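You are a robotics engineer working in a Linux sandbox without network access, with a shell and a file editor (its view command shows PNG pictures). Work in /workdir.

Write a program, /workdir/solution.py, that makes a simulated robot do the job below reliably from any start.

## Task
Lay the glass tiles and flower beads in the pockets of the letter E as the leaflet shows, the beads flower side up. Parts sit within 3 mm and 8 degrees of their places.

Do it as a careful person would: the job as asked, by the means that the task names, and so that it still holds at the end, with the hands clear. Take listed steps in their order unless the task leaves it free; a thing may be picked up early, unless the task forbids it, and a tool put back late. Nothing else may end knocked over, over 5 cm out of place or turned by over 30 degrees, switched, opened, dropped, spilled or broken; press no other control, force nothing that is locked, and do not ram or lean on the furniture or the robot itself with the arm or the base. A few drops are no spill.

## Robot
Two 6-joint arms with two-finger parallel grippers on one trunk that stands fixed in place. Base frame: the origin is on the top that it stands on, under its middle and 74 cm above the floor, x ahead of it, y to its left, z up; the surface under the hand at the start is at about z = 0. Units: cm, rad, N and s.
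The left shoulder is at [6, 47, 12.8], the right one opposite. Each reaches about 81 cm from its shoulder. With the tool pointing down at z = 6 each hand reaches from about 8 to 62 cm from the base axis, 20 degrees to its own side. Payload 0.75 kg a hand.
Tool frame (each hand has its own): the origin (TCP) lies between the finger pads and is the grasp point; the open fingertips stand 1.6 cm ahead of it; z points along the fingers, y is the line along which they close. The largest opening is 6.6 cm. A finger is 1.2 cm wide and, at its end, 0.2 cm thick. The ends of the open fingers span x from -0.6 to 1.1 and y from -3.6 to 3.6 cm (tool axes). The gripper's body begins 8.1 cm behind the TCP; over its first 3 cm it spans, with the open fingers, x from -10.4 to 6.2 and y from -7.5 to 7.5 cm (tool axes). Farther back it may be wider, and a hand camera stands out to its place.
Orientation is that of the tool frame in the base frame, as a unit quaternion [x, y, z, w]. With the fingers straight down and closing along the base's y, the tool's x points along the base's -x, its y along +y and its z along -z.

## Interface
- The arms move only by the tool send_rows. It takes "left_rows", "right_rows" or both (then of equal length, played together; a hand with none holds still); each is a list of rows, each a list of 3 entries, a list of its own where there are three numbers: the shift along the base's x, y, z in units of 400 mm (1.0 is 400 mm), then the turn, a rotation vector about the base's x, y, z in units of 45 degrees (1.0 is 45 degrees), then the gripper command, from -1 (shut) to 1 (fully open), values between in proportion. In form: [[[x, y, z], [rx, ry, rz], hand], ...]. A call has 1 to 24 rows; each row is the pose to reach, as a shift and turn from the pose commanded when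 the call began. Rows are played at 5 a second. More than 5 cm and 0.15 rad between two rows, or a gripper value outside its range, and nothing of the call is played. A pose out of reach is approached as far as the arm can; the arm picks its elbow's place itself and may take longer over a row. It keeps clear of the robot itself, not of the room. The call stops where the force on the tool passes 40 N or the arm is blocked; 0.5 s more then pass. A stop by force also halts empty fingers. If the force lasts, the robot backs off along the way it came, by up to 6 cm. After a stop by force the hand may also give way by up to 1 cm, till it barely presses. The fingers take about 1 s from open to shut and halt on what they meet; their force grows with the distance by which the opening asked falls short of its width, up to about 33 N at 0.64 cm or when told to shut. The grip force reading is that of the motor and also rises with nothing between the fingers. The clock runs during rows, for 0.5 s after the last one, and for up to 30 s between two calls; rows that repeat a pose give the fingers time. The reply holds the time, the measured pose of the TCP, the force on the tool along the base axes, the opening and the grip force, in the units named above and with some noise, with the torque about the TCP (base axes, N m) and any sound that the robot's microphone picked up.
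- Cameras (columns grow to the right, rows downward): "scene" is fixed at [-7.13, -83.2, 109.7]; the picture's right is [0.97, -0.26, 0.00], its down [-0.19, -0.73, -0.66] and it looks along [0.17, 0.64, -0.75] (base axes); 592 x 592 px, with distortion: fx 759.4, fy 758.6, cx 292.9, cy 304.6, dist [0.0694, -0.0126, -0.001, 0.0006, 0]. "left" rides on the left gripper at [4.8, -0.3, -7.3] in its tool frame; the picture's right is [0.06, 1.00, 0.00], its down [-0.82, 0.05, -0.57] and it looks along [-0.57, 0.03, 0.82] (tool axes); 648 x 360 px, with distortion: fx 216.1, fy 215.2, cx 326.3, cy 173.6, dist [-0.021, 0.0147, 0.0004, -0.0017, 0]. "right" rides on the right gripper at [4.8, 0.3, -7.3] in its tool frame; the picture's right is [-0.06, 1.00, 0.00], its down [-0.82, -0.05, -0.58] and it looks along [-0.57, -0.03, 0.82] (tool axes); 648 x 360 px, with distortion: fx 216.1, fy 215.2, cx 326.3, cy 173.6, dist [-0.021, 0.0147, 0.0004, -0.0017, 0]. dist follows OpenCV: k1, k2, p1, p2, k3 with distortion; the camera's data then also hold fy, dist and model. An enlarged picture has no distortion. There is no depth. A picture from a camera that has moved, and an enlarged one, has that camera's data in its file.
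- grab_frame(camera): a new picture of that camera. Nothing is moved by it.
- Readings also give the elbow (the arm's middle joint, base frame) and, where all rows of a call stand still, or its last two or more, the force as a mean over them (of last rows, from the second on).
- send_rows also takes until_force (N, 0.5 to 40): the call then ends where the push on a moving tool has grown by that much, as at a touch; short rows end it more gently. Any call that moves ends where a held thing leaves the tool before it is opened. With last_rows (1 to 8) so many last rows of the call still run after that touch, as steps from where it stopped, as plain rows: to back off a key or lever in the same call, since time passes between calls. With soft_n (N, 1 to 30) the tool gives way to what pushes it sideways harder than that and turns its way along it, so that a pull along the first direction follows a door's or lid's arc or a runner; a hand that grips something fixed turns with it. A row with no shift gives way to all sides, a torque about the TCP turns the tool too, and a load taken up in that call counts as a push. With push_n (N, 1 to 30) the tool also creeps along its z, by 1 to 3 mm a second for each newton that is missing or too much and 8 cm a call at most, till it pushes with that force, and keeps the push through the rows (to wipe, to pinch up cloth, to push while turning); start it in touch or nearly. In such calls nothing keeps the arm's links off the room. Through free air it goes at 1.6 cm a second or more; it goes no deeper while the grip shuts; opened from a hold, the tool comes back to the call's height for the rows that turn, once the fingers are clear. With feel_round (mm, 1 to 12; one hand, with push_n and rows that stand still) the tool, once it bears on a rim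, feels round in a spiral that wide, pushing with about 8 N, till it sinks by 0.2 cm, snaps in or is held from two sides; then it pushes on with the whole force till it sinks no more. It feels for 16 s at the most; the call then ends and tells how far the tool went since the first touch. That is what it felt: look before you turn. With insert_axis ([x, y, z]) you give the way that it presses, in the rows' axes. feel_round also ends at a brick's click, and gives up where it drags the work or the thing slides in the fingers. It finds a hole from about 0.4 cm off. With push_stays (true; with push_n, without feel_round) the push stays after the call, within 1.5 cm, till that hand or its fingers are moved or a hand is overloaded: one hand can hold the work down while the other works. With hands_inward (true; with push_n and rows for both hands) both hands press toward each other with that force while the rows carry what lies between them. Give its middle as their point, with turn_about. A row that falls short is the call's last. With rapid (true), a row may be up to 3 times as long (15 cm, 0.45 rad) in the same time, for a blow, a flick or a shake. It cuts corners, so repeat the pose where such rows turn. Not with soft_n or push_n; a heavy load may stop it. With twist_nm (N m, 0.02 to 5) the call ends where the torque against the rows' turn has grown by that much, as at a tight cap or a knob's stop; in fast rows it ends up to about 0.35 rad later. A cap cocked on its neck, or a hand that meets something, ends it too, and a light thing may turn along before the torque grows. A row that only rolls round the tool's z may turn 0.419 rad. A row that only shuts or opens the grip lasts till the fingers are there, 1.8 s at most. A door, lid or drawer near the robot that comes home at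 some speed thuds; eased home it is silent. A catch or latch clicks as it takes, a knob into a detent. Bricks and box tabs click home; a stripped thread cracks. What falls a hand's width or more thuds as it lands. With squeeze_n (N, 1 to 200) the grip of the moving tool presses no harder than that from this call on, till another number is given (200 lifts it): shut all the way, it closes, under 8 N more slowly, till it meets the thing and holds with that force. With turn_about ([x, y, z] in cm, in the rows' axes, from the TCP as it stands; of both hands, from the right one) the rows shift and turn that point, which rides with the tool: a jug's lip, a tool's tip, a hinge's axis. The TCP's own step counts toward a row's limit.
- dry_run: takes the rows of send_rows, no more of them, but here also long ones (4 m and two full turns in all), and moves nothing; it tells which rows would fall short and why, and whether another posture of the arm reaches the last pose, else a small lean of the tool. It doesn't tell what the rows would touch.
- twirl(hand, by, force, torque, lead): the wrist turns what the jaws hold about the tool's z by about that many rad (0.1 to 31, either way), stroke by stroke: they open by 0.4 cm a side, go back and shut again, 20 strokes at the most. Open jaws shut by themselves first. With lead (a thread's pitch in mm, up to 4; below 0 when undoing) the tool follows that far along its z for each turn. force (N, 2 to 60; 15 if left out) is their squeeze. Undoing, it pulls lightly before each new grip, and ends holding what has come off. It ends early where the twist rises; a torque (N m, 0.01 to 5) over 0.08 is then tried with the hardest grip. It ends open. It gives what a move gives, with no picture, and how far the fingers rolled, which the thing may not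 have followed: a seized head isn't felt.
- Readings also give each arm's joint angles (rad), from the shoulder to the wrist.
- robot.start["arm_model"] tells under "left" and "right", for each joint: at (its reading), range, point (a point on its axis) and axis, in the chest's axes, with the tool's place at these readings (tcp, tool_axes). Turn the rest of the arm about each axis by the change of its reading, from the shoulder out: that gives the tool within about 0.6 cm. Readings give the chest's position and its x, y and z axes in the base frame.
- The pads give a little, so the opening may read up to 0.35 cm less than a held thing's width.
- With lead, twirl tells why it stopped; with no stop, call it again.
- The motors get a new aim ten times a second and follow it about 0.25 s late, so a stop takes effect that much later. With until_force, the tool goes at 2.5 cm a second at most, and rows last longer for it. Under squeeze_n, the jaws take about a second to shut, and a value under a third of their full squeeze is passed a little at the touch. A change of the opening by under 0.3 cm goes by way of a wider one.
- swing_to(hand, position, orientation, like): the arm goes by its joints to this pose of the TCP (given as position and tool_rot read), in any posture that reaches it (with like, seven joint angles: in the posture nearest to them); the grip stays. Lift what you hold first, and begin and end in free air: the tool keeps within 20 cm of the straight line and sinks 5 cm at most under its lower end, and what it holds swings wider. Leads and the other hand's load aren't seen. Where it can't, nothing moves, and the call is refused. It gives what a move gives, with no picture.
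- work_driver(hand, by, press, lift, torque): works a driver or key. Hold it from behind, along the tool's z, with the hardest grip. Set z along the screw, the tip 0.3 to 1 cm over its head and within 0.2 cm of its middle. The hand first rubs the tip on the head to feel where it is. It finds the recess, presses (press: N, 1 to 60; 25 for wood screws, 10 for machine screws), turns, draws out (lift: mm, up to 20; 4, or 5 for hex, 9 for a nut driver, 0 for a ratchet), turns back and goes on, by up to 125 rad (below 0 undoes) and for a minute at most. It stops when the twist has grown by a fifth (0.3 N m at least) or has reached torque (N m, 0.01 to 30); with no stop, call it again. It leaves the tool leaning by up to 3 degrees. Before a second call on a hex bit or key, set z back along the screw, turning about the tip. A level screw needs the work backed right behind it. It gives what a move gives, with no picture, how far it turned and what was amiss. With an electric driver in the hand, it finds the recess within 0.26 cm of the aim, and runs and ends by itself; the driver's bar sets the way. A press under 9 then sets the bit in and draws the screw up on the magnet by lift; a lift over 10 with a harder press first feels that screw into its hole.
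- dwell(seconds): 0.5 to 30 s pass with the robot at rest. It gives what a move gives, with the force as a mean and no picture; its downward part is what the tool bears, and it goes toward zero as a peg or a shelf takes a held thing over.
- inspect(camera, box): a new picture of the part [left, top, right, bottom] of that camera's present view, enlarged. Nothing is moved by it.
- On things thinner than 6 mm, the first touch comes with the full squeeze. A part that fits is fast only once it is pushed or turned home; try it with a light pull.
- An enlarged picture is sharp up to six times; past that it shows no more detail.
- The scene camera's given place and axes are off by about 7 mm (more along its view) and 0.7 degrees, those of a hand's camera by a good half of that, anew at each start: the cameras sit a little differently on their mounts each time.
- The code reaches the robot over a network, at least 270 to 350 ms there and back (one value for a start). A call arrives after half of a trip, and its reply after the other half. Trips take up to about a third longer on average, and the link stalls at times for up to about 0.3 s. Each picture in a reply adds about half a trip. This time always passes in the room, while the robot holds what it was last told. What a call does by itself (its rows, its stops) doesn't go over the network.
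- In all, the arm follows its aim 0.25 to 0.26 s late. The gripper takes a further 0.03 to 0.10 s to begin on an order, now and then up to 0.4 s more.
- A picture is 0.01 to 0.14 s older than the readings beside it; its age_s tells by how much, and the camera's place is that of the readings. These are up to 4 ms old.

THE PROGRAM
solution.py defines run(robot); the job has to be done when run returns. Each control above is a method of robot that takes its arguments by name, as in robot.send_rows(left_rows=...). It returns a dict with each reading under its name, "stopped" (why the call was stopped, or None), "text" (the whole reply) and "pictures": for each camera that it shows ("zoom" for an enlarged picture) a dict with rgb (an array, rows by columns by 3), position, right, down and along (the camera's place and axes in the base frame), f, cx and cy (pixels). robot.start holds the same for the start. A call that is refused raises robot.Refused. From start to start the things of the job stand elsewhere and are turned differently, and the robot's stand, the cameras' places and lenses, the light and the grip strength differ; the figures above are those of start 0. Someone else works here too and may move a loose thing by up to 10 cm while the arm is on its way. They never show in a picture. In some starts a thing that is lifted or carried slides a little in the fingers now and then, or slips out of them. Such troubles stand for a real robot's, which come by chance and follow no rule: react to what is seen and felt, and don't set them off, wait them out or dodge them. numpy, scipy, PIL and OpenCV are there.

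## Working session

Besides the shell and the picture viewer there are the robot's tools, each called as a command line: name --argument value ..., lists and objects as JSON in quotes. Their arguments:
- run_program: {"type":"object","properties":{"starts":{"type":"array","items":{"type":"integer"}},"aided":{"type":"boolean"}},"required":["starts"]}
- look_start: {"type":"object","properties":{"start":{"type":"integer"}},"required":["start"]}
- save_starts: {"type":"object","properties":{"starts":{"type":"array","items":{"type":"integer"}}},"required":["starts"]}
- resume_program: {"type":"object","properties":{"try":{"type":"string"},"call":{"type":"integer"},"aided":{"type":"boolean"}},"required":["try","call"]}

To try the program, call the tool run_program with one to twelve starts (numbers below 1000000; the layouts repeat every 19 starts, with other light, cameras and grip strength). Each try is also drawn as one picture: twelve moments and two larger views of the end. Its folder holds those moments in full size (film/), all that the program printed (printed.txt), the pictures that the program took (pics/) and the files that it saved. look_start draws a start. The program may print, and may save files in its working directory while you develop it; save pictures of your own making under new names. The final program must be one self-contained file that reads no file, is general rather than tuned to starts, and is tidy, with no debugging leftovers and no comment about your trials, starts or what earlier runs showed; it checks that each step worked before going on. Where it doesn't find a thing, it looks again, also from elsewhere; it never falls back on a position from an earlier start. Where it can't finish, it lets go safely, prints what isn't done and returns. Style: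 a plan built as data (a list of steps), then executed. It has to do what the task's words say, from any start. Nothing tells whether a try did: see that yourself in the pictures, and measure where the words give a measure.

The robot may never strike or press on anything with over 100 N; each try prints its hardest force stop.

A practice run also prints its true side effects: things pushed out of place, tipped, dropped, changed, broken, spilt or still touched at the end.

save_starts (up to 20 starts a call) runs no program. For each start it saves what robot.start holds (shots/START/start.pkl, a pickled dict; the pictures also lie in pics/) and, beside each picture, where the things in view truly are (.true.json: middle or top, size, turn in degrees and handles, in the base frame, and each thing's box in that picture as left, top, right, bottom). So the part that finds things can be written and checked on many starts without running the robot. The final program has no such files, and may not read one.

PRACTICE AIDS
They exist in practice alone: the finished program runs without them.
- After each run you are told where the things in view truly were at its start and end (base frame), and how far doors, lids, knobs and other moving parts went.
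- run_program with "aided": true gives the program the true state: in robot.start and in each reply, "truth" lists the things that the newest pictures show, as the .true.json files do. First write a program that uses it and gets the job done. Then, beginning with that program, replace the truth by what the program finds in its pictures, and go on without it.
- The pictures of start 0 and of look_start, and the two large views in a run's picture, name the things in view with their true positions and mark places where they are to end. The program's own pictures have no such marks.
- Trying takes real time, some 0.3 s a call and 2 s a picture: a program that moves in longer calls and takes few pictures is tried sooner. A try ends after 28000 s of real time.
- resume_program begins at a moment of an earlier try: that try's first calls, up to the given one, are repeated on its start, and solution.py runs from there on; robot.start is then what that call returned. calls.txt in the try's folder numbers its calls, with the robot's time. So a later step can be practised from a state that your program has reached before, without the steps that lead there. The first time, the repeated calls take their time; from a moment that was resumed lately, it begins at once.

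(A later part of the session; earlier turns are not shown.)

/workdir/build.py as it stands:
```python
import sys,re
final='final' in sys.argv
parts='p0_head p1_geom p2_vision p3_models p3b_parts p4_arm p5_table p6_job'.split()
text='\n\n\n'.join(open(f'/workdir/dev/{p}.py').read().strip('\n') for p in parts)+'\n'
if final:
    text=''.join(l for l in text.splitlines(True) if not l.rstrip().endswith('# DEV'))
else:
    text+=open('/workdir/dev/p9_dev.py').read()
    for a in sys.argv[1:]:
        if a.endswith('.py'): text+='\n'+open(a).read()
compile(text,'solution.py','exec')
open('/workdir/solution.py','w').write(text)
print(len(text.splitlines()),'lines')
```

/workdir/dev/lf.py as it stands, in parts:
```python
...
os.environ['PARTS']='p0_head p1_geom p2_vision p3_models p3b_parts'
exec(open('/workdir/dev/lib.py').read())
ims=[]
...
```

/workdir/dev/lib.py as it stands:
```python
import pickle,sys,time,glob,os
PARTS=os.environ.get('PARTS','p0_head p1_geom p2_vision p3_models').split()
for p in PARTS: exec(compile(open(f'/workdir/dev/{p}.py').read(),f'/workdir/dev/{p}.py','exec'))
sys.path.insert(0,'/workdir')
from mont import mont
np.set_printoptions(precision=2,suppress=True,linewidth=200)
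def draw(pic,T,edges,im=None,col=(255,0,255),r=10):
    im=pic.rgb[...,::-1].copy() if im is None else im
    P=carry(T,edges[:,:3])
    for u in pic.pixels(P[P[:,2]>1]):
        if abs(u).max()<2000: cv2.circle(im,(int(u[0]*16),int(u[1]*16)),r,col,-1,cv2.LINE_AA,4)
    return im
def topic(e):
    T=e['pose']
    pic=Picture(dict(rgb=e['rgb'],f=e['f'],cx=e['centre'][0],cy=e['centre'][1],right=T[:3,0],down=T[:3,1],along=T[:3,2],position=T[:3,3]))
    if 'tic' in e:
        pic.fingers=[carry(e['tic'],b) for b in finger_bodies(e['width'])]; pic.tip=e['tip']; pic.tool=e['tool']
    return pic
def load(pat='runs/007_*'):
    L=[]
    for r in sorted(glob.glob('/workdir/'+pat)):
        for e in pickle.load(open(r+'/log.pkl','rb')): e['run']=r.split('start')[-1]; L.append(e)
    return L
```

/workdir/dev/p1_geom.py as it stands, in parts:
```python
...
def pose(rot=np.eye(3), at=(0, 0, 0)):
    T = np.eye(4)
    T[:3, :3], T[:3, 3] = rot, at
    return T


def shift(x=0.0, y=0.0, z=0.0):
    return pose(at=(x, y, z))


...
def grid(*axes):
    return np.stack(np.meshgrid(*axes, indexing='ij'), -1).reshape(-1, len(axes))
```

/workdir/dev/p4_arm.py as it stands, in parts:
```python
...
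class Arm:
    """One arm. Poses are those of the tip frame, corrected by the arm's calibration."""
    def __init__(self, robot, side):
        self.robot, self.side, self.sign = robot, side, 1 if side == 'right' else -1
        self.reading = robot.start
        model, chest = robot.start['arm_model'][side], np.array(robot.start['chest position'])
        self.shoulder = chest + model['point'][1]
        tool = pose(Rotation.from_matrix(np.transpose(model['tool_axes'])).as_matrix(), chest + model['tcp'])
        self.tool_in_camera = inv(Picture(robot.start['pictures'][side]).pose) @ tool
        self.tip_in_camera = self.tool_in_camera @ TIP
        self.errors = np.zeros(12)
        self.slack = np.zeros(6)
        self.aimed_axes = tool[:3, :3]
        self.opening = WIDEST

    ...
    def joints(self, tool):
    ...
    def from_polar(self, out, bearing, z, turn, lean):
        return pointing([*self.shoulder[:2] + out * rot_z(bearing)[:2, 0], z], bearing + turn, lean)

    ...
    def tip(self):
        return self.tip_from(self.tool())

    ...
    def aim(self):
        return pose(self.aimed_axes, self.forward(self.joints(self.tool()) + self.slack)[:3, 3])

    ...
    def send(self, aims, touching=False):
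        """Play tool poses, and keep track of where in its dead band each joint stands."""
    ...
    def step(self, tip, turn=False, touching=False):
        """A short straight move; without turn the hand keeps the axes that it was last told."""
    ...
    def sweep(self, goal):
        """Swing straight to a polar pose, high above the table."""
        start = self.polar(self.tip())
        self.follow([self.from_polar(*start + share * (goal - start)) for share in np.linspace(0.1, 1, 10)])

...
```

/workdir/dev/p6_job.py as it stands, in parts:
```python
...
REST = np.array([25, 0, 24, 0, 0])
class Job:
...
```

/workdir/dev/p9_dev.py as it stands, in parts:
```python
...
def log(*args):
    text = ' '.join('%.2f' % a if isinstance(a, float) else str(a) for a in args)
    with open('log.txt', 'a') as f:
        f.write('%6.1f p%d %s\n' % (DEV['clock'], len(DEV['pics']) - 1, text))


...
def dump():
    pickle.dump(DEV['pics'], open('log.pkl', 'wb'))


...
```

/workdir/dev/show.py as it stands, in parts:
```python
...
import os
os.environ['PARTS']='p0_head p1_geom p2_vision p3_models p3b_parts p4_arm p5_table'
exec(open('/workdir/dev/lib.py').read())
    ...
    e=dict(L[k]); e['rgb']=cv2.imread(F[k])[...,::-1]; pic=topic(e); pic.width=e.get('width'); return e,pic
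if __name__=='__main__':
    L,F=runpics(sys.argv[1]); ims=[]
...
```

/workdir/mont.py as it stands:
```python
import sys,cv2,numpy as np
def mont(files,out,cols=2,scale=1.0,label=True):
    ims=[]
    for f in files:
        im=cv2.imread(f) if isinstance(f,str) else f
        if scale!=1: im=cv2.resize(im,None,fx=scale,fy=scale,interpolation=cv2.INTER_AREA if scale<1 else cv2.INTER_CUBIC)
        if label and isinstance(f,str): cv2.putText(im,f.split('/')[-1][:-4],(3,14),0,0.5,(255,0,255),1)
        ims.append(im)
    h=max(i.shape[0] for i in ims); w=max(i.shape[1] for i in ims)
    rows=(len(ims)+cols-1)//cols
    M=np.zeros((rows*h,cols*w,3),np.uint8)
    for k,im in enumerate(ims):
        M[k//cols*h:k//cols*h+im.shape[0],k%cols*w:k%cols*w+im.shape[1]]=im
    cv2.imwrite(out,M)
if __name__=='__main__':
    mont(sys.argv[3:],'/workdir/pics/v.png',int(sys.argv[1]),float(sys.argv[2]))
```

View /workdir/pics/v.png

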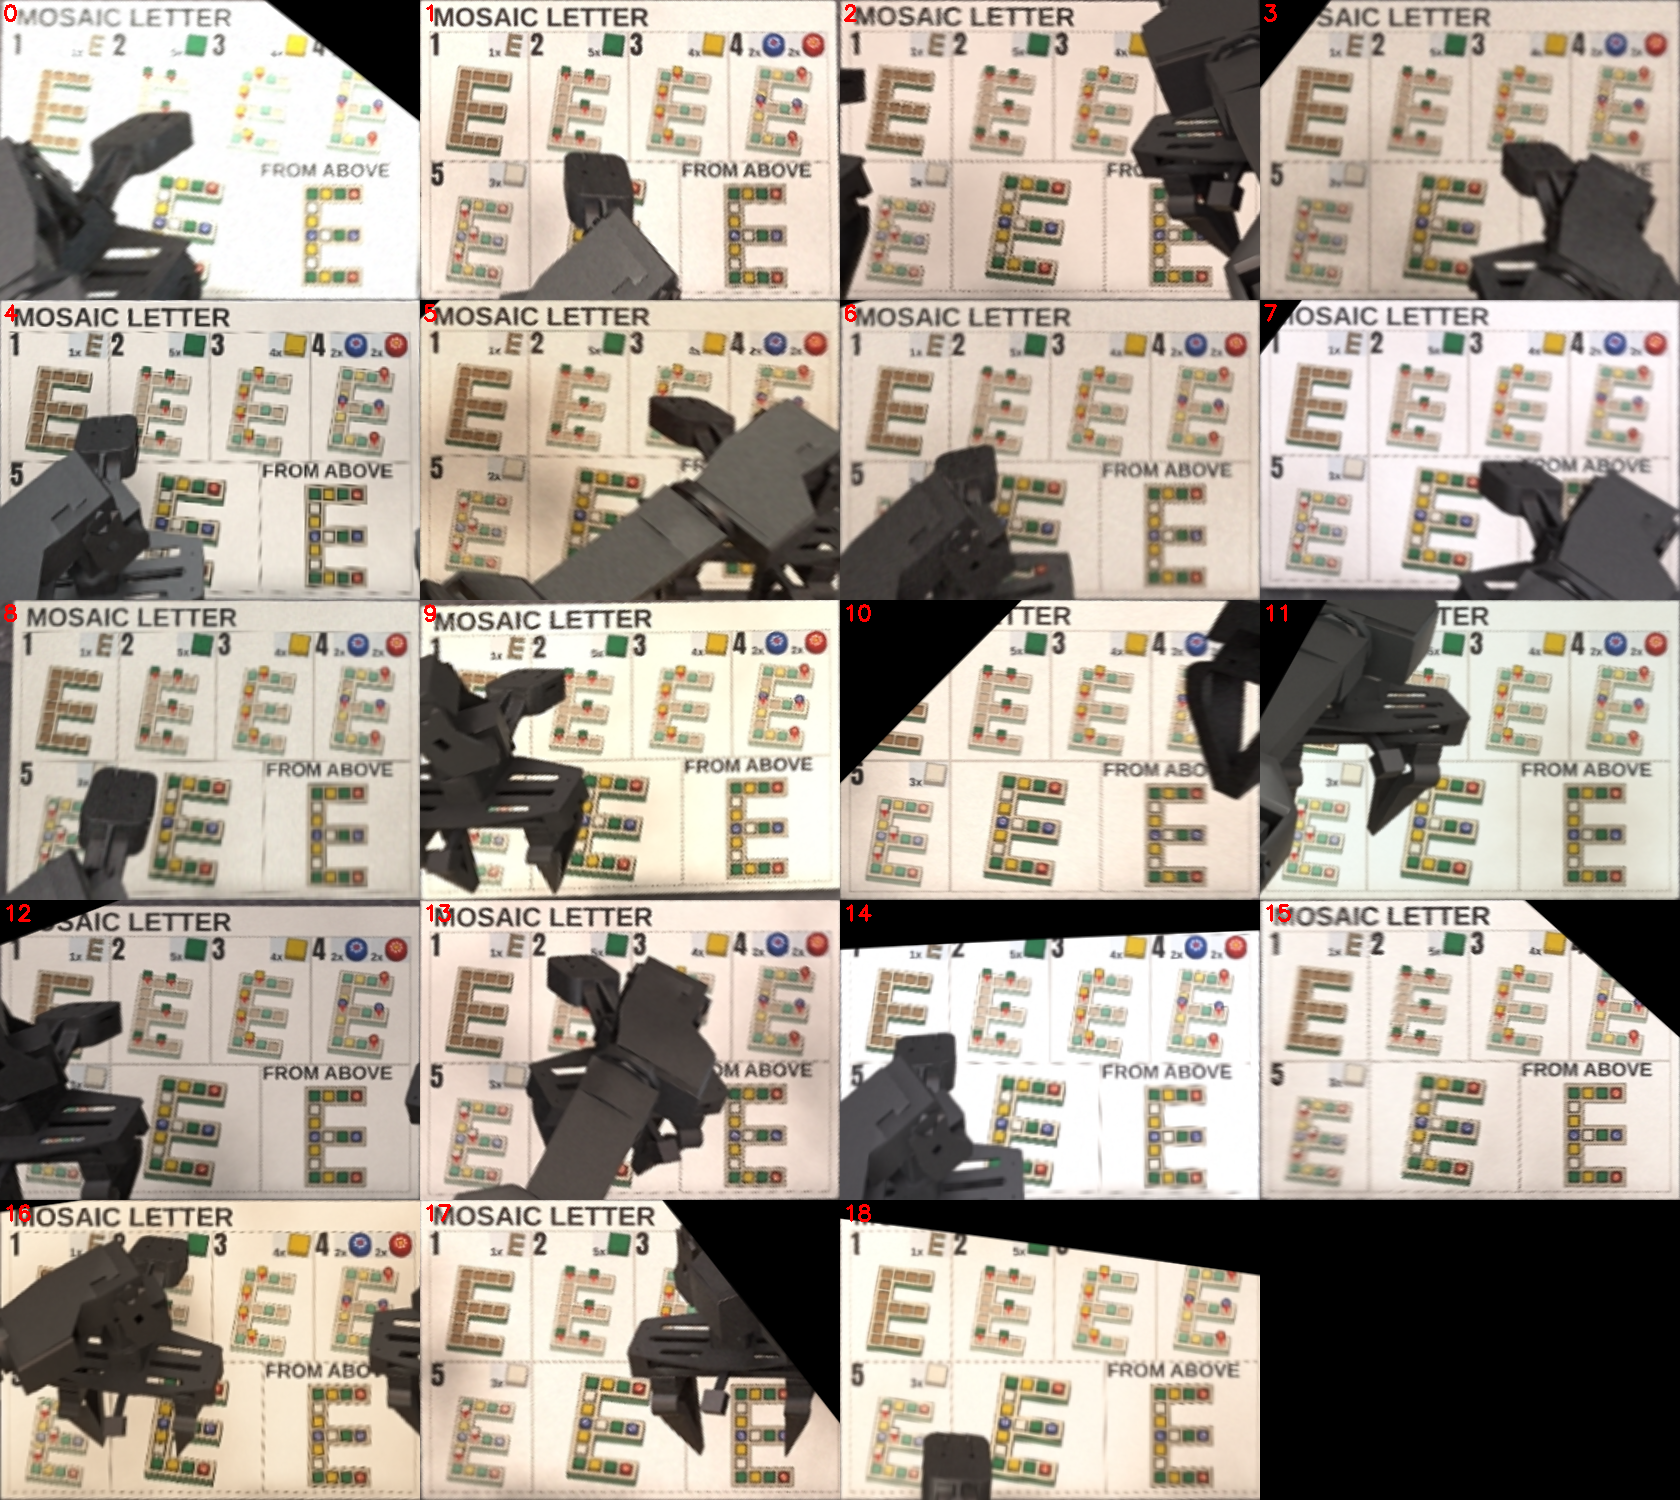

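```bash
cd /workdir && sed -n 40,46p runs/011_start12/calls.txt | cut -c1-300; python3 push.py 011; grep -n -A22 "lay a white part in pocket (3, 1)" runs/011_start12/log.txt | cut -c1-170
```

```text
40 62.6 s inspect
41 63.3 s dry_run
42 67.0 s send_rows
43 67.4 s inspect
44 69.2 s send_rows
45 69.5 s inspect
46 71.2 s send_rows
102 pushes; fails:
1_start0 yellow (2, 0) p116 [0.54 0.84 6.6 ] [0.89 0.41 3.8  0.39 0.55 0.2 ]
1_start0 yellow (2, 0) p118 [0.73 0.29 6.73] [ 0.97 -0.51  3.51  0.09  0.09  0.19]
1_start0 yellow (2, 0) p120 [ 1.26 -0.85  9.3 ] [ 1.29 -0.92  3.8   0.02  0.    0.03]
1_start1 red (6, 3) p152 [-0.93 -0.16  6.47] [-4.77 -0.05  5.17  0.74 -1.22 -0.03]
1_start1 white (1, 0) p186 [-0.5   0.76  5.44] [ 0.36 -1.72  4.49 -1.04 -0.39  0.17]
_start12 blue (3, 0) p115 [ 0.51 -0.29  7.94] [ 1.34 -2.7   4.19 -0.04 -0.53  0.54]
_start12 red (0, 3) p149 [-0.71 -0.05  6.54] [-3.6   0.89  4.82 -1.04 -1.21  0.72]
_start12 red (0, 3) p166 [-1.07 -0.89  9.09] [ 7.2  -0.4  -3.11 -0.21  0.23 -3.18]
_start12 red (0, 3) p171 [-0.87 -0.7   8.79] [-7.48 -0.63  8.68 -0.47 -0.25  1.12]
_start12 red (0, 3) p180 [-0.77 -0.46 11.46] [ 5.34 -0.15  4.15 -0.15 -1.78 -3.86]
_start12 white (1, 0) p204 [0.27 0.19 7.19] [ 0.97 -1.14  3.8  -0.07 -0.33  0.04]
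1_start4 yellow (4, 0) p92 [ 0.24 -0.96  8.4 ] [ 1.09 -1.18  4.16 -0.18 -0.23  0.47]
height ok [-3.11 -0.56  0.27  0.88  2.67] lat [0.49 0.87 7.2 ]
turn 106 lat [ 1.37  2.1   3.04  4.46 11.  ] z [ 5.66 10.93 14.48 17.23 19.02]
down 96 lat [ 0.93  1.46  2.06  3.29 17.79] z [ 4.41  4.9   7.2   9.95 25.13]
fix 151 lat [0.79 1.27 1.8  2.   4.04] z [ 3.96  5.55  7.41  9.48 36.19]
848: 684.4 p207 ===== lay a white part in pocket (3, 1)
849- 684.4 p207 choose (3, 1) white [[0.7, 0.1], [0.5, 0.3]]
850- 688.3 p207    went left [48.4  -0.61  8.   -0.02  0.  ] 8 [-2.2   1.9  -0.14]
851- 688.3 p208   part white white [0.7  0.65 0.33 0.28] [ -0.94  -0.99   1.01   0.07   0.28 -23.69] at [44.24 19.48  0.1 ] 0.00
852- 688.3 p208 pick left white [44.24 19.48  0.1 ] [47.12 -0.62  0.72 -1.36  0.  ] 0.29 3.70
853- 693.0 p208    went left [47.12 -0.62  3.12 -1.36  0.  ] 12 [-1.75  2.03 -7.42]
854- 693.0 p209   part white white [0.9  0.77] [ 0.06  0.93 -0.33 -0.14 -0.01 -0.01] at [44.33 19.43  0.07] 0.00
855- 695.1 p209    step [ 0.89 -0.66 -1.4 ] turn 
856- 696.3 p209    step [-0.43  0.25 -1.7 ]  
857- 697.7 p209    step [-1.02  0.79 -1.71]  
858- 699.1 p209    step [-0.97  0.82 -1.82]  
859- 699.1 p210   part white white [0.94 0.81] [ 0.09  0.16 -0.62 -0.17 -0.18 -0.02] at [44.34 19.42  0.01] 0.00
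860- 699.1 p210   grip miss [-0.86  0.67 -2.44]
861- 700.9 p210    step [-0.83  0.64 -2.66]  
862- 702.2 p210    step [-0.83  0.64 -2.66]  
863- 703.4 p210    step [-0.79  0.65 -2.67]  
864- 703.4 p211   part white white [0.92 0.81] [ 0.06  0.07  0.24 -0.05 -0.07 -0.  ] at [44.34 19.41  0.03] 0.00
865- 703.4 p211   grip miss [-0.75  0.57 -2.43]
866- 705.4 p211    step [-0.83  0.59 -2.54]  
867- 706.7 p211    step [-0.83  0.59 -2.54]  
868- 707.9 p211    step [-0.9   0.63 -2.66]  
869- 707.9 p212   part white white [0.93 0.81] [ 0.15 -0.35 -0.11 -0.08 -0.09  0.03] at [44.3  19.41  0.02] 0.00
870- 707.9 p212   grip miss [-1.28  0.64 -2.77]
```

```bash
cd /workdir && grep -h -E "calibrate (left|right)|letter at" runs/011_*/log.txt | cut -c1-200; python3 - <<'EOF'
import json,glob,numpy as np
P=[];N=set()
for s in range(19):
    for c in ('scene','left','right'):
        for t in json.load(open(f'/workdir/shots/{s}/pics/000_{c}.true.json'))['things']:
            N.add((t['name'],tuple(t['size'])))
            if 'tile' in t['name'] or 'bead' in t['name']: P.append(t['centre'])
P=np.array(P); print(P.min(0),P.max(0),np.unique(P[:,2],return_counts=True)); print(N)
print(np.minimum(np.hypot(P[:,0]-6,P[:,1]-47),np.hypot(P[:,0]-6,P[:,1]+47)).max())
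EOF
```

```text
  20.5 p4 calibrate left 3 [ -0.     2.62   1.26 -42.92  -0.19  13.07] [-0.06 -0.    0.01 -0.   -0.   -0.   35.37  6.87  1.65] 1.72
  20.5 p4   letter at [353.8   68.67  25.     0.     0.    94.66]
  36.9 p7 calibrate right 3 [ -0.     0.68  -0.09 -37.72   2.79 -28.98] [ 0.01 -0.01  0.01  0.   -0.   -0.   35.48  5.75  1.6 ] 1.51
  36.9 p7   letter at [354.78  57.45  25.     0.     0.    91.31]
  20.0 p4 calibrate left 3 [ -0.    -1.    -1.43  12.66 -28.32 -15.11] [-0.07  0.01  0.03 -0.   -0.01  0.   30.81 -3.93 -1.51] 1.15
  20.0 p4   letter at [308.19 -39.    25.     0.     0.   -86.53]
  37.3 p7 calibrate right 3 [-0.   -4.09 -1.95 31.4   6.67  0.28] [-0.   -0.   -0.01 -0.   -0.01  0.   29.91 -3.48 -1.54] 1.26
  37.3 p7   letter at [299.18 -34.82  25.     0.     0.   -88.17]
  20.8 p4 calibrate left 3 [ -0.    -1.99  -0.6   44.93 -12.84  28.89] [-0.03 -0.01  0.    0.   -0.   -0.   35.21  0.02 -1.53] 1.80
  20.8 p4   letter at [352.2    0.32  25.     0.     0.   -87.73]
  39.0 p7 calibrate right 3 [ -0.     0.41  -1.48 -21.8  -37.05  -3.77] [-0.05 -0.03  0.03  0.   -0.01  0.   36.92  0.29 -1.54] 1.48
  39.0 p7   letter at [369.3    2.72  25.     0.     0.   -88.02]
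  20.8 p4 calibrate left 3 [-0.   -2.78 -1.7   9.57  0.99 13.08] [-0.05 -0.01 -0.01 -0.   -0.   -0.   37.53  8.62  1.6 ] 0.62
  20.8 p4   letter at [375.59  86.29  25.     0.     0.    91.42]
  36.5 p7 calibrate right 3 [  0.     0.35  -0.57 -38.     5.67  14.16] [-0.02  0.    0.02 -0.   -0.    0.   38.19  8.04  1.58] 1.52
  36.5 p7   letter at [382.16  80.5   25.     0.     0.    90.51]
  20.6 p4 calibrate left 3 [ -0.     0.35  -1.45  16.19 -14.14 -10.76] [-0.03 -0.02  0.    0.   -0.    0.   30.69 -1.82 -1.62] 0.65
  20.6 p4   letter at [307.03 -18.33  25.    -0.    -0.   -93.01]
  38.3 p7 calibrate right 3 [-0.   -3.85 -0.75 16.36 30.97 46.31] [-0.07  0.04 -0.02 -0.   -0.    0.   30.02 -1.31 -1.62] 1.24
  38.3 p7   letter at [300.57 -13.08  25.    -0.    -0.   -92.8 ]
  19.1 p4 calibrate left 3 [  0.     0.52   1.21 -41.08  24.08  22.01] [-0.03  0.02 -0.01  0.   -0.   -0.   36.55  7.02 -1.56] 1.64
  19.1 p4   letter at [365.59  70.5   25.     0.     0.   -89.48]
  36.1 p7 calibrate right 3 [  0.     2.68   0.79 -33.9   16.08 -16.08] [-0.03 -0.05  0.03  0.   -0.01 -0.   36.7   5.87 -1.58] 1.36
  36.1 p7   letter at [367.16  58.42  25.    -0.    -0.   -90.81]
[ -4.8 -44.9   0.6] [57.1 49.2  1. ] (array([0.6, 1. ]), array([669, 183]))
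{('glass tile', (2.2, 2.2, 1.2)), ('pocketed ee letter', (13.2, 22.2, 2.5)), ('flower bead', (2.2, 2.2, 1.2)), ('leaflet', (42.0, 19.3, 26.5))}
64.98315166256558
```

```bash
cd /workdir && awk '/lay a red part in pocket \(0, 3\)/,/lay a red part in pocket \(6, 3\)/' runs/011_start12/log.txt | grep -E "held|still|grip height|MISS|TROUBLE|shut" | cut -c1-190 | head -40; grep -h " held " runs/011_*/log.txt | awk '{print $5,$6}' | sort -n | head -14 | tr '\n' ';'
```

```text
 506.9 p141   shut 1.91 [ -4.64   0.21 -11.8    0.15  31.6   -0.17]
 508.6 p142   held 1.91 0.82 0.75 [ 0.84  0.01 -0.08 -0.04 -0.28 -0.  ] 0.91 0.79 [ 1.73  0.01 -0.58 -0.04 -1.27  0.  ]
 508.6 p142   grip height [-3.96  0.01 -7.81  0.12 31.33 -0.16]
 512.8 p143   still 1.91 0.81 0.68 [-0.4  -0.03 -0.01  0.02  0.03 -0.  ]
 512.8 p143   MISS [-0.73 -0.19 21.51  1.83  0.65  0.23] [6.0, 5.0, 0.4]
 514.7 p144   still 1.91 0.89 0.75 [-0.39 -0.15 -0.01 -0.    0.08  0.  ]
 514.7 p144   MISS [ 0.3   2.12 13.98  0.6   0.36  0.23] [9.5, 6.9, -1.5]
 516.8 p145   still 1.91 0.86 0.77 [-0.5  -0.02 -0.   -0.05 -0.02  0.  ]
 516.8 p145   MISS [ 0.09  3.06  6.29 -0.09 -0.25  0.58] [4.1, 4.2, 0.9]
 518.7 p146   still 1.91 0.94 0.83 [-0.55 -0.07  0.   -0.02 -0.03 -0.  ]
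 518.7 p146   MISS [-0.49  1.83  6.75 -0.14 -0.3   0.48] [-5.5, -5.4, -0.8]
 520.6 p147   still 1.91 0.89 0.79 [-0.54 -0.03  0.    0.01 -0.01 -0.  ]
 520.6 p147   MISS [-0.71 -0.05  6.54 -0.32 -0.39  0.5 ] [-6.8, -5.4, -0.3]
 522.4 p148   still 1.91 0.54 0.44 [ 1.8   0.37  0.   -0.02 -0.04 -0.  ]
 522.4 p149   held 1.91 0.52 0.41 [ 1.53  0.4   0.19  0.2  -0.08  0.  ] 0.67 0.58 [-5.11  0.12  4.77 -0.13 -0.14  0.  ]
 522.4 p149   grip height [-5.84  0.13 -1.08 -0.01 31.18 -0.12]
 522.4 p149   MISS [-3.6   0.89  4.82 -1.04 -1.21  0.72] [1.8, 1.2, 5.4]
 525.0 p150   still 1.91 0.81 0.68 [-0.18 -0.09 -0.   -0.01  0.05  0.  ]
 525.0 p150   MISS [-1.85 -0.32  6.64 -0.57 -0.77  0.41] [-6.8, -6.0, 0.4]
 526.9 p151   still 1.91 0.72 0.66 [-0.15 -0.14 -0.    0.    0.02  0.  ]
 526.9 p151   MISS [-1.85 -0.68  6.99 -0.54 -0.71  0.33] [-7.0, -6.0, -0.2]
 528.8 p152   still 1.91 0.80 0.69 [-0.19 -0.1   0.   -0.04  0.03  0.  ]
 528.8 p152   MISS [-1.85 -0.97  8.17 -0.48 -0.65  0.16] [-7.4, -5.1, 0.5]
 530.6 p153   still 1.91 0.85 0.70 [-0.2  -0.09  0.   -0.02  0.05 -0.  ]
 530.6 p153   MISS [-1.82 -0.88  8.14 -0.5  -0.61  0.08] [2.0, 0.8, 0.1]
 532.5 p154   still 1.91 0.90 0.73 [-0.21 -0.09 -0.   -0.01  0.08  0.  ]
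 532.5 p154   MISS [-1.82 -0.02  8.06 -0.62 -0.71 -0.4 ] [1.7, 0.2, 0.4]
 534.4 p155   still 1.91 0.77 0.69 [-0.17 -0.06  0.    0.    0.02  0.  ]
 534.4 p155   MISS [-1.83  0.94  6.94 -0.48 -0.64 -0.64] [-6.1, -6.0, 1.0]
 536.2 p156   still 1.91 0.77 0.67 [-0.17 -0.08  0.   -0.02  0.02  0.  ]
 536.2 p156   MISS [-1.87  0.96  6.75 -0.55 -0.74 -1.32] [-7.0, -5.7, 1.2]
 538.1 p157   still 1.91 0.84 0.71 [-0.24 -0.1   0.   -0.04  0.07  0.  ]
 538.1 p157   MISS [-1.88  0.81  6.37 -0.6  -0.71 -1.96] [-7.2, -6.2, 0.9]
 539.9 p157 TROUBLE the part does not go into its pocket
 543.9 p158   still 1.91 0.67 0.59 [-0.11  0.02 -0.    0.01 -0.01 -0.  ]
 543.9 p158   MISS [ 1.71  0.91 36.19  0.82 -0.16 -0.21] [0.7, 0.7, 2.3]
 546.1 p159   still 1.91 0.70 0.57 [-0.08 -0.21 -0.   -0.04 -0.06  0.  ]
 546.1 p159   MISS [-1.    1.5  13.86  0.06 -0.   -0.23] [1.4, 1.4, 1.6]
 548.0 p160   still 1.91 0.79 0.67 [-0.24 -0.07  0.   -0.01  0.01 -0.  ]
 548.0 p160   MISS [-1.51  1.7   8.59  0.47  0.1  -0.47] [-7.7, -6.6, 4.1]
0.22 0.18;0.38 0.30;0.44 0.42;0.46 0.31;0.47 0.35;0.49 0.37;0.49 0.42;0.50 0.43;0.51 0.36;0.52 0.41;0.54 0.40;0.60 0.45;0.60 0.50;0.62 0.51;
```

```bash
cd /workdir && python3 dev/show.py 011_start12 2 1.0 142r 149r 112r 166r
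```

```text
(no output)
```

View /workdir/pics/v.png

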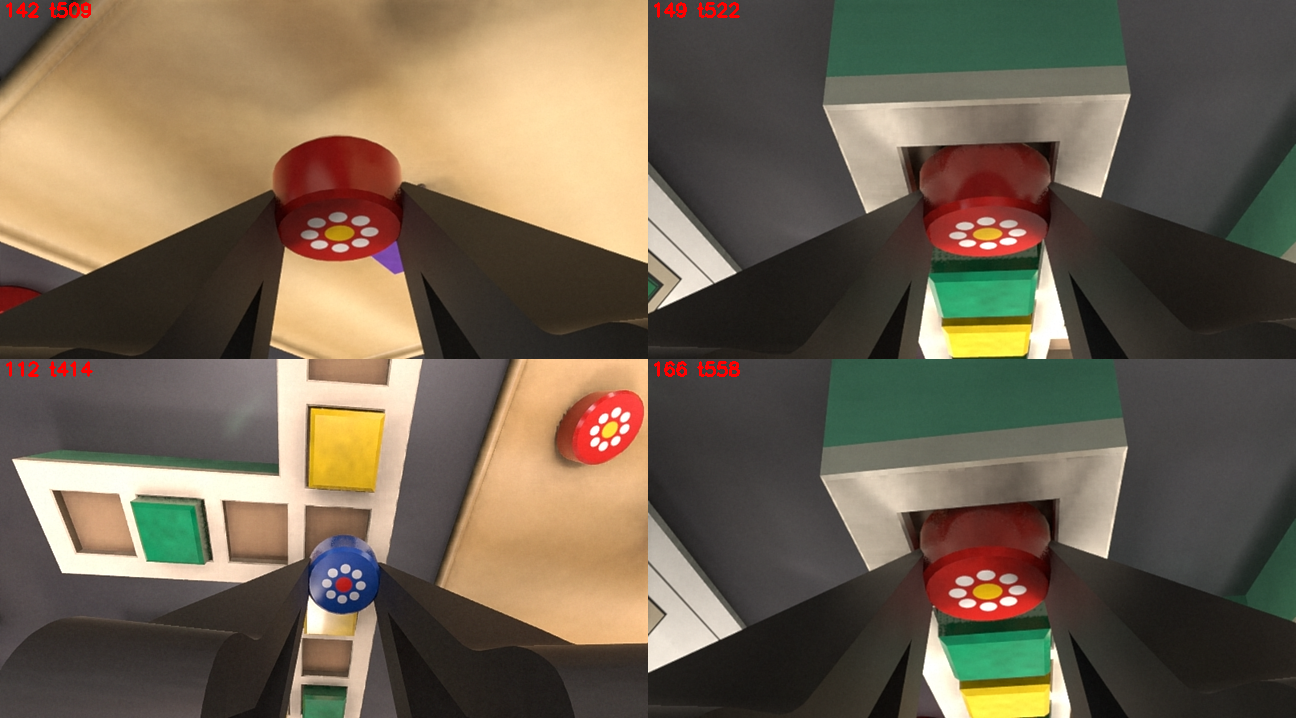

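```bash
cd /workdir && cat > dev/q1.py <<'EOF'
exec(open('/workdir/push.py').read().split("print(len(R)")[0])
for name,sel in (('down',lambda r:not r[6] and r[3][2]>11),('fix',lambda r:not r[6] and r[3][2]<=11)):
    A=[r for r in S if sel(r) and r[5][2]>5.2 and r[5][2]<12]
    read=np.array([r[4] for r in A]); vis=np.array([r[5][:3] for r in A])
    print(name,len(A),'reading lat',np.percentile(np.hypot(*read[:,:2].T),[25,50,75,90]),'visual lat',np.percentile(np.hypot(*vis[:,:2].T),[25,50,75,90]))
    print('   diff lat',np.percentile(abs(np.hypot(*read[:,:2].T)-np.hypot(*vis[:,:2].T)),[25,50,75,90]),' z diff',np.percentile(vis[:,2]-7.8+read[:,2],[10,25,50,75,90]), 'z read',np.percentile(read[:,2],[10,25,50,75,90]))
EOF
python3 dev/q1.py 011; grep -A26 "drop (3, 2)" runs/011_start3/log.txt | grep -E "MISS|step|drop" | cut -c1-150;  grep -A36 "drop (2, 0)" runs/011_start7/log.txt | grep -E "MISS|step|drop" | cut -c1-150
```

```text
down 79 reading lat [1.   1.64 2.29 3.29] visual lat [1.12 1.57 2.3  3.37]
   diff lat [0.12 0.3  0.53 0.89]  z diff [-0.37 -0.23 -0.03  0.14  0.29] z read [-2.01 -0.72  0.34  1.21  1.91]
fix 139 reading lat [0.72 1.06 1.49 1.79] visual lat [0.86 1.41 1.87 2.14]
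   diff lat [0.16 0.37 0.63 0.87]  z diff [-0.41 -0.21  0.03  0.21  0.35] z read [-1.63 -0.82 -0.04  1.25  1.83]
 125.7 p30 drop (3, 2) [49.46 -0.86  2.67 -0.7   0.  ] 0.08 3.70
 125.7 p31   MISS [ 4.52  7.57 21.09 -0.69 -0.16 -1.04] [-0.9, 0.9, 1.2]
 127.7 p31    step [-2.41  1.86 -1.92] turn 
 127.7 p32   MISS [ 1.6   2.13 17.1  -0.69  1.07 -0.03] [7.6, -7.1, -1.3]
 129.5 p32    step [ 0.77 -2.    0.15]  
 129.5 p33   MISS [-1.69 -0.72  7.57 -0.85  1.26 -0.02] [7.3, -7.3, -1.0]
 131.4 p33    step [ 0.24 -0.7  -0.05]  
 131.4 p34   MISS [-0.4  -0.15  7.74 -0.62  0.96 -0.01] [0.2, 0.4, 0.0]
 133.4 p34    step [ 0.54 -1.21 -1.62]  touch
 133.4 p35   MISS [-0.47 -0.48  0.07 -0.02  0.26 -0.  ] [3.6, -3.6, 8.2]
 137.9 p35    step [-0.72  1.8  -2.3 ]  
 285.7 p79 drop (2, 0) [48.69 -0.81  2.82  0.81  0.38] 0.99 3.70
 285.7 p80   MISS [-0.53 -0.23 27.53  0.83  0.72 -0.06] [2.0, -4.8, -0.9]
 287.6 p80    step [-0.01  0.86 -0.84] turn 
 287.6 p81   MISS [-0.34 -0.7  15.23 -0.63 -0.7  -0.09] [0.3, -0.6, 1.7]
 289.3 p81    step [ 0.74 -0.42  2.49]  
 289.3 p82   MISS [-1.16  0.4   5.11 -0.65 -0.84 -0.4 ] [1.3, -0.7, 3.0]
 290.9 p82    step [ 0.3  -0.87  1.18]  
 290.9 p83   MISS [-0.8   0.85  6.71 -0.23 -0.66 -0.35] [-4.2, 5.2, -0.5]
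 292.6 p83    step [-0.81  0.37 -1.91]  touch
 292.6 p84   MISS [ 0.64 -0.3   0.46 -0.76 -1.07 -0.58] [0.2, -1.3, 6.9]
 296.1 p84    step [-1.25 -0.02 -0.5 ]  
 304.8 p87    step [-1.17 -1.06  0.41] turn 
 306.0 p87    step [ 0.78 -0.13  2.17]  
 307.2 p87    step [ 0.53  0.22 -0.06]  
```

```bash
cd /workdir && ls runs/00[2-6]*; cat runs/005_start4/solution.py | head -80; cat dev/k3.py | head -50
```

```text
runs/002_start4:
pics

runs/003_start4:
calls.txt
film
film.png
pics
printed.txt
solution.py

runs/004_start4:
calls.txt
film
film.png
log.pkl
pics
printed.txt
solution.py

runs/005_start23:
calls.txt
film
film.png
log.pkl
pics
printed.txt
solution.py

runs/005_start4:
calls.txt
film
film.png
log.pkl
pics
printed.txt
solution.py

runs/006_start0:
calls.txt
film
film.png
pics
printed.txt
solution.py
import numpy as np, cv2
from scipy.spatial.transform import Rotation as Rot
def T_of(R,p):
    T=np.eye(4); T[:3,:3]=R; T[:3,3]=p; return T
def inv(T): return T_of(T[:3,:3].T,-T[:3,:3].T@T[:3,3])
def rz(a): return Rot.from_euler('z',a).as_matrix()
def rv(v): return Rot.from_rotvec(v).as_matrix()
def app(T,P): return np.asarray(P,float)@T[:3,:3].T+T[:3,3]
class Pic:
    def __init__(s,d):
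        s.rgb=d['rgb']; s.f=d['f']; s.c=np.array([d['cx'],d['cy']])
        R=np.array([d['right'],d['down'],d['along']]).T
        s.T=T_of(Rot.from_matrix(R).as_matrix(),d['position'])
    def px(s,P): return P[...,:2]/P[...,2:]*s.f+s.c
CELLS=[(r,c) for r in range(7) for c in range(4) if c==0 or r%3==0]
def cell_xy(r,c): return np.array([-4.5+3*c,9-3*r])
OUT=np.array([(-6.6,-11.1),(6.6,-11.1),(6.6,-6.9),(-2.4,-6.9),(-2.4,-2.1),(6.6,-2.1),(6.6,2.1),(-2.4,2.1),(-2.4,6.9),(6.6,6.9),(6.6,11.1),(-6.6,11.1)])
def poly_samples(poly,step,margin):
    P=[];N=[]
    for a,b in zip(poly,np.roll(poly,-1,0)):
        L=np.linalg.norm(b-a); t=(b-a)/L
        for s in np.linspace(margin,L-margin,max(2,int(L/step))):
            P.append([*(a+t*s),0]); N.append([t[1],-t[0],0])
    return P,N
def e_edges():
    P,N=poly_samples(OUT,0.3,0.2)
    for rc in CELLS:
        p,n=poly_samples(cell_xy(*rc)+1.2*np.array([(-1,-1),(-1,1),(1,1),(1,-1)]),0.3,0.3); P+=p;N+=n
    return np.array(P),np.array(N)
EP,EN=e_edges()
def sample(img,uv):
    uv=uv.astype(np.float32)
    return cv2.remap(img,uv[...,0],uv[...,1],cv2.INTER_LINEAR,borderMode=cv2.BORDER_REPLICATE)
def fit_e(pic,T,ranges=(24,16,10,6,4,3,3)):
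    img=cv2.GaussianBlur(np.log(pic.rgb[...,2].astype(np.float32)+10),(0,0),0.8)
    h,w=img.shape
    dark=cv2.dilate((pic.rgb.max(2)<45).astype(np.uint8),np.ones((7,7)))
    for k,rng in enumerate(ranges):
        P=app(T,EP); N=EN@T[:3,:3].T
        ok=(P[:,2]>1)
        if rng<=6: ok&=(np.sum(P*N,1)>0)
        P,N=P[ok],N[ok]
        uv=pic.px(P); t=pic.px(P+0.01*np.cross(N,T[:3,2]))-uv; n=np.stack([t[:,1],-t[:,0]],1); n/=np.linalg.norm(n,axis=1,keepdims=True)
        n*=np.sign(np.sum(n*(pic.px(P+0.01*N)-uv),1))[:,None]
        ok=(uv[:,0]>3)&(uv[:,0]<w-4)&(uv[:,1]>3)&(uv[:,1]<h-4)
        P,uv,n=P[ok],uv[ok],n[ok]
        s=np.arange(-rng-2,rng+2.1,0.5)
        pr=sample(img,uv[:,None]+s[None,:,None]*n[:,None])
        g=pr[:,:-4]-pr[:,4:]; s=s[2:-2]
        i=np.argmax((np.minimum(g,0.6)+0.2*g)[:,1:-1]*np.exp(-0.5*(s[1:-1]/rng)**2),1)+1; a=np.arange(len(i))
        den=g[a,i-1]+g[a,i+1]-2*g[a,i]
        d=s[i]+0.5*np.clip((g[a,i-1]-g[a,i+1])/(2*np.minimum(den,-1e-6)),-1,1)
        good=g[a,i]>0.12
        Jp=pic.f/P[:,2:]*np.c_[n,-np.sum(n*P[:,:2],1)/P[:,2]]
        c=P.mean(0)
        J=np.c_[Jp,np.cross(P-c,Jp)]
        x=np.zeros(6)
        for it in range(6):
            r=d-J@x; W=good/(1+(r/(rng*0.12))**2)**2 if it>1 else good/(1+(r/(rng*.5))**2)
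            x=np.linalg.solve(J.T@(J*W[:,None])+1e-3*np.eye(6),J.T@(W*d))
        T=T_of(rv(x[3:]),c+x[:3]-rv(x[3:])@c)@T
    r=(d-J@x); inl=good&(abs(r)<0.8)
    return T,inl.sum(),len(r),np.sqrt(np.mean(r[inl]**2))
def draw(pic,T,P=EP):
    im=pic.rgb[...,::-1].copy()
    P=app(T,P)
    for u in pic.px(P[P[:,2]>1]):
        if abs(u).max()<2000: cv2.circle(im,(int(u[0]*16),int(u[1]*16)),12,(255,0,255),-1,cv2.LINE_AA,4)
    return im
import pickle,time
def ry(a): return Rot.from_euler('y',a).as_matrix()
UP,FORE,HAND,BEND=30.59,30.0,19.97,0.196
def fk(side,q):
    s=1 if side=='right' else -1
    W=rz(s*q[0]); a,b=q[1]+BEND,q[1]+q[2]
    R=W@ry(b)@rz(s*q[3])@ry(q[4])@rz(s*q[5])
    p=np.array([6,-47*s,12.8])+W@np.array([UP*np.sin(a)+FORE*np.sin(b),0,UP*np.cos(a)+FORE*np.cos(b)])+HAND*R[:,2]
    return T_of(R,p)
def ik(side,T):
    s=1 if side=='right' else -1
exec(open('/workdir/dev/show.py').read().split("if __name__")[0])
L,F=runpics('010_start4'); ims=[]
for k in (107,108):
    e,pic=getpic(L,F,k); hid=pic.mask(pic.fingers,3); cv2.rectangle(hid,(275,172),(372,268),1,-1)
    for doubt in (0.5,1.0):
        f=fit_letter(pic,inv(pic.pose)@e['letter'],doubt,hid,e['filled']); print(k,doubt,f[1:],untwist(inv(e['letter'])@pic.pose@f.pose)*[10,10,10,57,57,57])
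    f=fit_letter(pic,inv(pic.pose)@e['letter'],0.5,hid,e['filled'])
    im=draw(pic,f.pose,letter_edges(f.pose,e['filled']),r=6); ims.append(cv2.resize(im[80:260],None,fx=2,fy=2,interpolation=cv2.INTER_CUBIC))
mont(ims,'pics/v.png',1,1)
```

```bash
cd /workdir && cat > dev/probe_fr.py <<'EOF'
def real_run(robot):
    job = Job(robot); rng = np.random.default_rng(1); data = []
    real = robot.send_rows
    class R:
        start, Refused, dry_run = robot.start, robot.Refused, robot.dry_run
        @staticmethod
        def send_rows(**k):
            r = real(**k); side = list(k)[0].split('_')[0]
            data.append((side, k[side + '_rows'], {n: r[side + '_' + n] for n in ('position', 'tool_rot', 'joint angles', 'ft_force')}, tag[0]))
            return r
    tag = ['move']
    for arm in job.arms:
        arm.robot = R
        arm.sweep(REST)
    for arm in job.arms:
        for out, bearing, turn, lean in ((47, 1.0, 0.7, 0), (58, 1.1, -0.9, 0.2), (36, 1.0, -0.9, 0)):
            tag[0] = 'move'
            arm.sweep([out, bearing * arm.sign, 14, turn, lean]); arm.sweep([out, bearing * arm.sign, 7, turn, lean])
            home = arm.from_polar(out, bearing * arm.sign, 6, turn, lean)
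            for k in range(24):
                tag[0] = 'step'
                size = (0.12, 0.12, 0.6, 0.25)[k % 4]
                goal = shift(*rng.normal(size=3) * size) @ (arm.tip() if k % 6 else home)
                arm.step(goal)
                log('err', (goal - arm.tip())[:3, 3] * 10)
                if k % 8 == 7:
                    tag[0] = 'wait'
                    arm.send([arm.aim()] * 8)
        tag[0] = 'move'
        arm.sweep([30, 1.0 * arm.sign, 22, 0, 0]); arm.sweep(REST)
    pickle.dump((dict((k, v) for k, v in robot.start.items() if k != 'pictures'), data), open('fr.pkl', 'wb'))
EOF
python3 build.py dev/probe_fr.py
```

```text
1457 lines
```

run_program --starts '[4,12,0]'

```text
start 4: the program ran to its end; ended at 294 s after 180 calls; force stops 0; side effects: none; picture: runs/012_start4/film.png
truly, at the start (base frame, cm): pocketed ee letter middle [30.7, -1.6, 1.3], turned -93.0 degrees; glass tile middle [15.7, 8.4, 0.6], turned 178.0 degrees; glass tile middle [23.8, 37.2, 0.6], turned 87.0 degrees; glass tile middle [39.7, 16.0, 0.6], turned 177.0 degrees; flower bead middle [23.8, 15.0, 1.0], turned 142.0 degrees; glass tile middle [33.1, 36.2, 0.6], turned -65.0 degrees; glass tile middle [19.3, 26.9, 1.0], turned 122.0 degrees; flower bead middle [38.3, 23.9, 0.6], turned 169.0 degrees; glass tile middle [32.5, 16.7, 1.0], turned -47.0 degrees; glass tile middle [30.5, -15.7, 1.0], turned -20.0 degrees; flower bead middle [15.3, -36.9, 0.6], turned -178.0 degrees; glass tile middle [32.7, -37.1, 0.6], turned 66.0 degrees; glass tile middle [11.1, -30.2, 0.6], turned 146.0 degrees; glass tile middle [15.2, 0.4, 0.6], turned -57.0 degrees; glass tile middle [42.1, -30.6, 0.6], turned -96.0 degrees; glass tile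 middle [4.9, -13.3, 0.6], turned 143.0 degrees
truly, at the end (base frame, cm): pocketed ee letter middle [30.7, -1.6, 1.3], turned -93.0 degrees; glass tile middle [15.7, 8.4, 0.6], turned 178.0 degrees; glass tile middle [23.8, 37.2, 0.6], turned 87.0 degrees; glass tile middle [39.7, 16.0, 0.6], turned 177.0 degrees; flower bead middle [23.8, 15.0, 1.0], turned 142.0 degrees; glass tile middle [33.1, 36.2, 0.6], turned -65.0 degrees; glass tile middle [19.3, 26.9, 1.0], turned 122.0 degrees; flower bead middle [38.3, 23.9, 0.6], turned 169.0 degrees; glass tile middle [32.5, 16.7, 1.0], turned -47.0 degrees; glass tile middle [30.5, -15.7, 1.0], turned -20.0 degrees; flower bead middle [15.3, -36.9, 0.6], turned -178.0 degrees; glass tile middle [32.7, -37.1, 0.6], turned 66.0 degrees; glass tile middle [11.1, -30.2, 0.6], turned 146.0 degrees; glass tile middle [15.2, 0.4, 0.6], turned -57.0 degrees; glass tile middle [42.1, -30.6, 0.6], turned -96.0 degrees; glass tile middle [4.9, -13.3, 0.6], turned 143.0 degrees

start 12: the program ran to its end; ended at 298 s after 180 calls; force stops 0; side effects: none; picture: runs/012_start12/film.png
truly, at the start (base frame, cm): pocketed ee letter middle [35.7, 0.7, 1.3], turned -87.0 degrees; glass tile middle [11.0, 5.2, 0.6], turned 80.0 degrees; glass tile middle [16.0, 27.9, 0.6], turned 100.0 degrees; glass tile middle [27.8, 19.0, 1.0], turned 73.0 degrees; flower bead middle [30.8, 14.1, 1.0], turned 144.0 degrees; glass tile middle [44.4, 20.2, 0.6], turned -23.0 degrees; glass tile middle [13.7, 15.7, 0.6], turned 84.0 degrees; flower bead middle [36.0, 34.6, 0.6], turned 7.0 degrees; glass tile middle [46.1, 34.0, 0.6], turned -145.0 degrees; glass tile middle [40.9, -18.8, 1.0], turned 174.0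 degrees; flower bead middle [21.1, -7.2, 0.6], turned 165.0 degrees; glass tile middle [25.0, -32.9, 0.6], turned 52.0 degrees; glass tile middle [10.8, -14.6, 0.6], turned 65.0 degrees; glass tile middle [28.3, -16.2, 1.0], turned 133.0 degrees; glass tile middle [50.9, -17.6, 0.6], turned -1.0 degrees; glass tile middle [19.8, -19.8, 0.6], turned 77.0 degrees
truly, at the end (base frame, cm): pocketed ee letter middle [35.7, 0.7, 1.3], turned -87.0 degrees; glass tile middle [11.0, 5.2, 0.6], turned 80.0 degrees; glass tile middle [16.0, 27.9, 0.6], turned 100.0 degrees; glass tile middle [27.8, 19.0, 1.0], turned 73.0 degrees; flower bead middle [30.8, 14.1, 1.0], turned 144.0 degrees; glass tile middle [44.4, 20.2, 0.6], turned -23.0 degrees; glass tile middle [13.7, 15.7, 0.6], turned 84.0 degrees; flower bead middle [36.0, 34.6, 0.6], turned 7.0 degrees; glass tile middle [46.1, 34.0, 0.6], turned -145.0 degrees; glass tile middle [40.9, -18.8, 1.0], turned 174.0 degrees; flower bead middle [21.1, -7.2, 0.6], turned 165.0 degrees; glass tile middle [25.0, -32.9, 0.6], turned 52.0 degrees; glass tile middle [10.8, -14.6, 0.6], turned 65.0 degrees; glass tile middle [28.3, -16.2, 1.0], turned 133.0 degrees; glass tile middle [50.9, -17.6, 0.6], turned -1.0 degrees; glass tile middle [19.8, -19.8, 0.6], turned 77.0 degrees

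start 0: the program ran to its end; ended at 291 s after 180 calls; force stops 0; side effects: none; picture: runs/012_start0/film.png
truly, at the start (base frame, cm): pocketed ee letter middle [34.9, 6.2, 1.3], turned 92.0 degrees; glass tile middle [49.9, 27.9, 0.6], turned -94.0 degrees; glass tile middle [7.4, 11.8, 0.6], turned 34.0 degrees; glass tile middle [5.3, 30.1, 0.6], turned -34.0 degrees; flower bead middle [40.0, 40.0, 0.6], turned 62.0 degrees; glass tile middle [11.7, 19.4, 0.6], turned -35.0 degrees; glass tile middle [18.7, 10.9, 0.6], turned 106.0 degrees; flower bead middle [41.6, 24.4, 0.6], turned 133.0 degrees; glass tile middle [43.0, -7.3, 0.6], turned -26.0 degrees; glass tile middle [6.0, -14.5, 0.6], turned -180.0 degrees; flower bead middle [9.1, -25.4, 0.6], turned -110.0 degrees; glass tile middle [41.3, -25.3, 0.6], turned 72.0 degrees; glass tile middle [32.6, -34.5, 0.6], turned 47.0 degrees; glass tile middle [43.9, -12.6, 0.6], turned -72.0 degrees; glass tile middle [17.6, 2.8, 0.6], turned 50.0 degrees; glass tile middle [35.8, -23.3, 1.0], turned -179.0 degrees
truly, at the end (base frame, cm): pocketed ee letter middle [34.9, 6.2, 1.3], turned 92.0 degrees; glass tile middle [49.9, 27.9, 0.6], turned -94.0 degrees; glass tile middle [7.4, 11.8, 0.6], turned 34.0 degrees; glass tile middle [5.3, 30.1, 0.6], turned -34.0 degrees; flower bead middle [40.0, 40.0, 0.6], turned 62.0 degrees; glass tile middle [11.7, 19.4, 0.6], turned -35.0 degrees; glass tile middle [18.7, 10.9, 0.6], turned 106.0 degrees; flower bead middle [41.6, 24.4, 0.6], turned 133.0 degrees; glass tile middle [43.0, -7.3, 0.6], turned -26.0 degrees; glass tile middle [6.0, -14.5, 0.6], turned -180.0 degrees; glass tile middle [41.3, -25.3, 0.6], turned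 72.0 degrees; glass tile middle [32.6, -34.5, 0.6], turned 47.0 degrees; glass tile middle [43.9, -12.6, 0.6], turned -72.0 degrees; glass tile middle [17.6, 2.8, 0.6], turned 50.0 degrees; glass tile middle [35.8, -23.3, 1.0], turned -179.0 degrees; flower bead middle [24.8, 25.0, 1.0], turned -173.0 degrees
```

```bash
cd /workdir && cat > dev/q2.py <<'EOF'
import os
os.environ['PARTS']='p0_head p1_geom p2_vision p3_models p3b_parts p4_arm p5_table'
exec(open('/workdir/dev/lib.py').read())
def series(run):
    st,data=pickle.load(open(f'/workdir/runs/{run}/fr.pkl','rb'))
    out={}
    for side in ('left','right'):
        a=Arm.__new__(Arm); a.sign=1 if side=='right' else -1
        a.shoulder=np.array(st['chest position'])+st['arm_model'][side]['point'][1]
        model=st['arm_model'][side]
        C=pose(Rotation.from_matrix(np.transpose(model['tool_axes'])).as_matrix(), np.array(st['chest position'])+model['tcp'])
        S=[]
        for s,rows,r,tag in data:
            if s!=side: continue
            aims=[pose(Rotation.from_rotvec(np.array(w[1])*np.pi/4).as_matrix()@C[:3,:3],C[:3,3]+np.array(w[0])*40) for w in rows]
            C=aims[-1]; T=pose(Rotation.from_quat(r['tool_rot']).as_matrix(),r['position'])
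            S.append(dict(tag=tag,C=C,T=T,qc=a.joints(C),q=a.joints(T),qr=np.array(r['joint angles']),n=len(rows),F=r['ft_force']))
        out[side]=(a,S)
    return out
if __name__=='__main__':
    import matplotlib; matplotlib.use('Agg'); import matplotlib.pyplot as plt
    D=series(sys.argv[1]); fig,ax=plt.subplots(6,2,figsize=(16,12))
    print(D['left'][1][10]['qr'],D['left'][1][10]['q'].round(4).tolist(),D['left'][1][10]['T'][:3,3].tolist())
    for j,side in enumerate(D):
        S=D[side][1]; qc=np.array([s['qc'] for s in S]); q=np.array([s['q'] for s in S]); 
        d=np.diff(q,axis=0,prepend=q[:1])*1000
        for k in range(6):
            c=np.where(d[:,k]>0.7,'r',np.where(d[:,k]<-0.7,'b','gray'))
            ax[k,j].scatter(range(len(S)),(qc-q)[:,k]*1000,c=c,s=14); ax[k,j].grid(); ax[k,j].set_ylabel(f'j{k}')
    plt.tight_layout(); plt.savefig('pics/v.png',dpi=90)
EOF
python3 dev/q2.py 012_start4
```

```text
Traceback (most recent call last):
  File "/workdir/dev/q2.py", line 21, in <module>
    import matplotlib; matplotlib.use('Agg'); import matplotlib.pyplot as plt
    ^^^^^^^^^^^^^^^^^
ModuleNotFoundError: No module named 'matplotlib'
```

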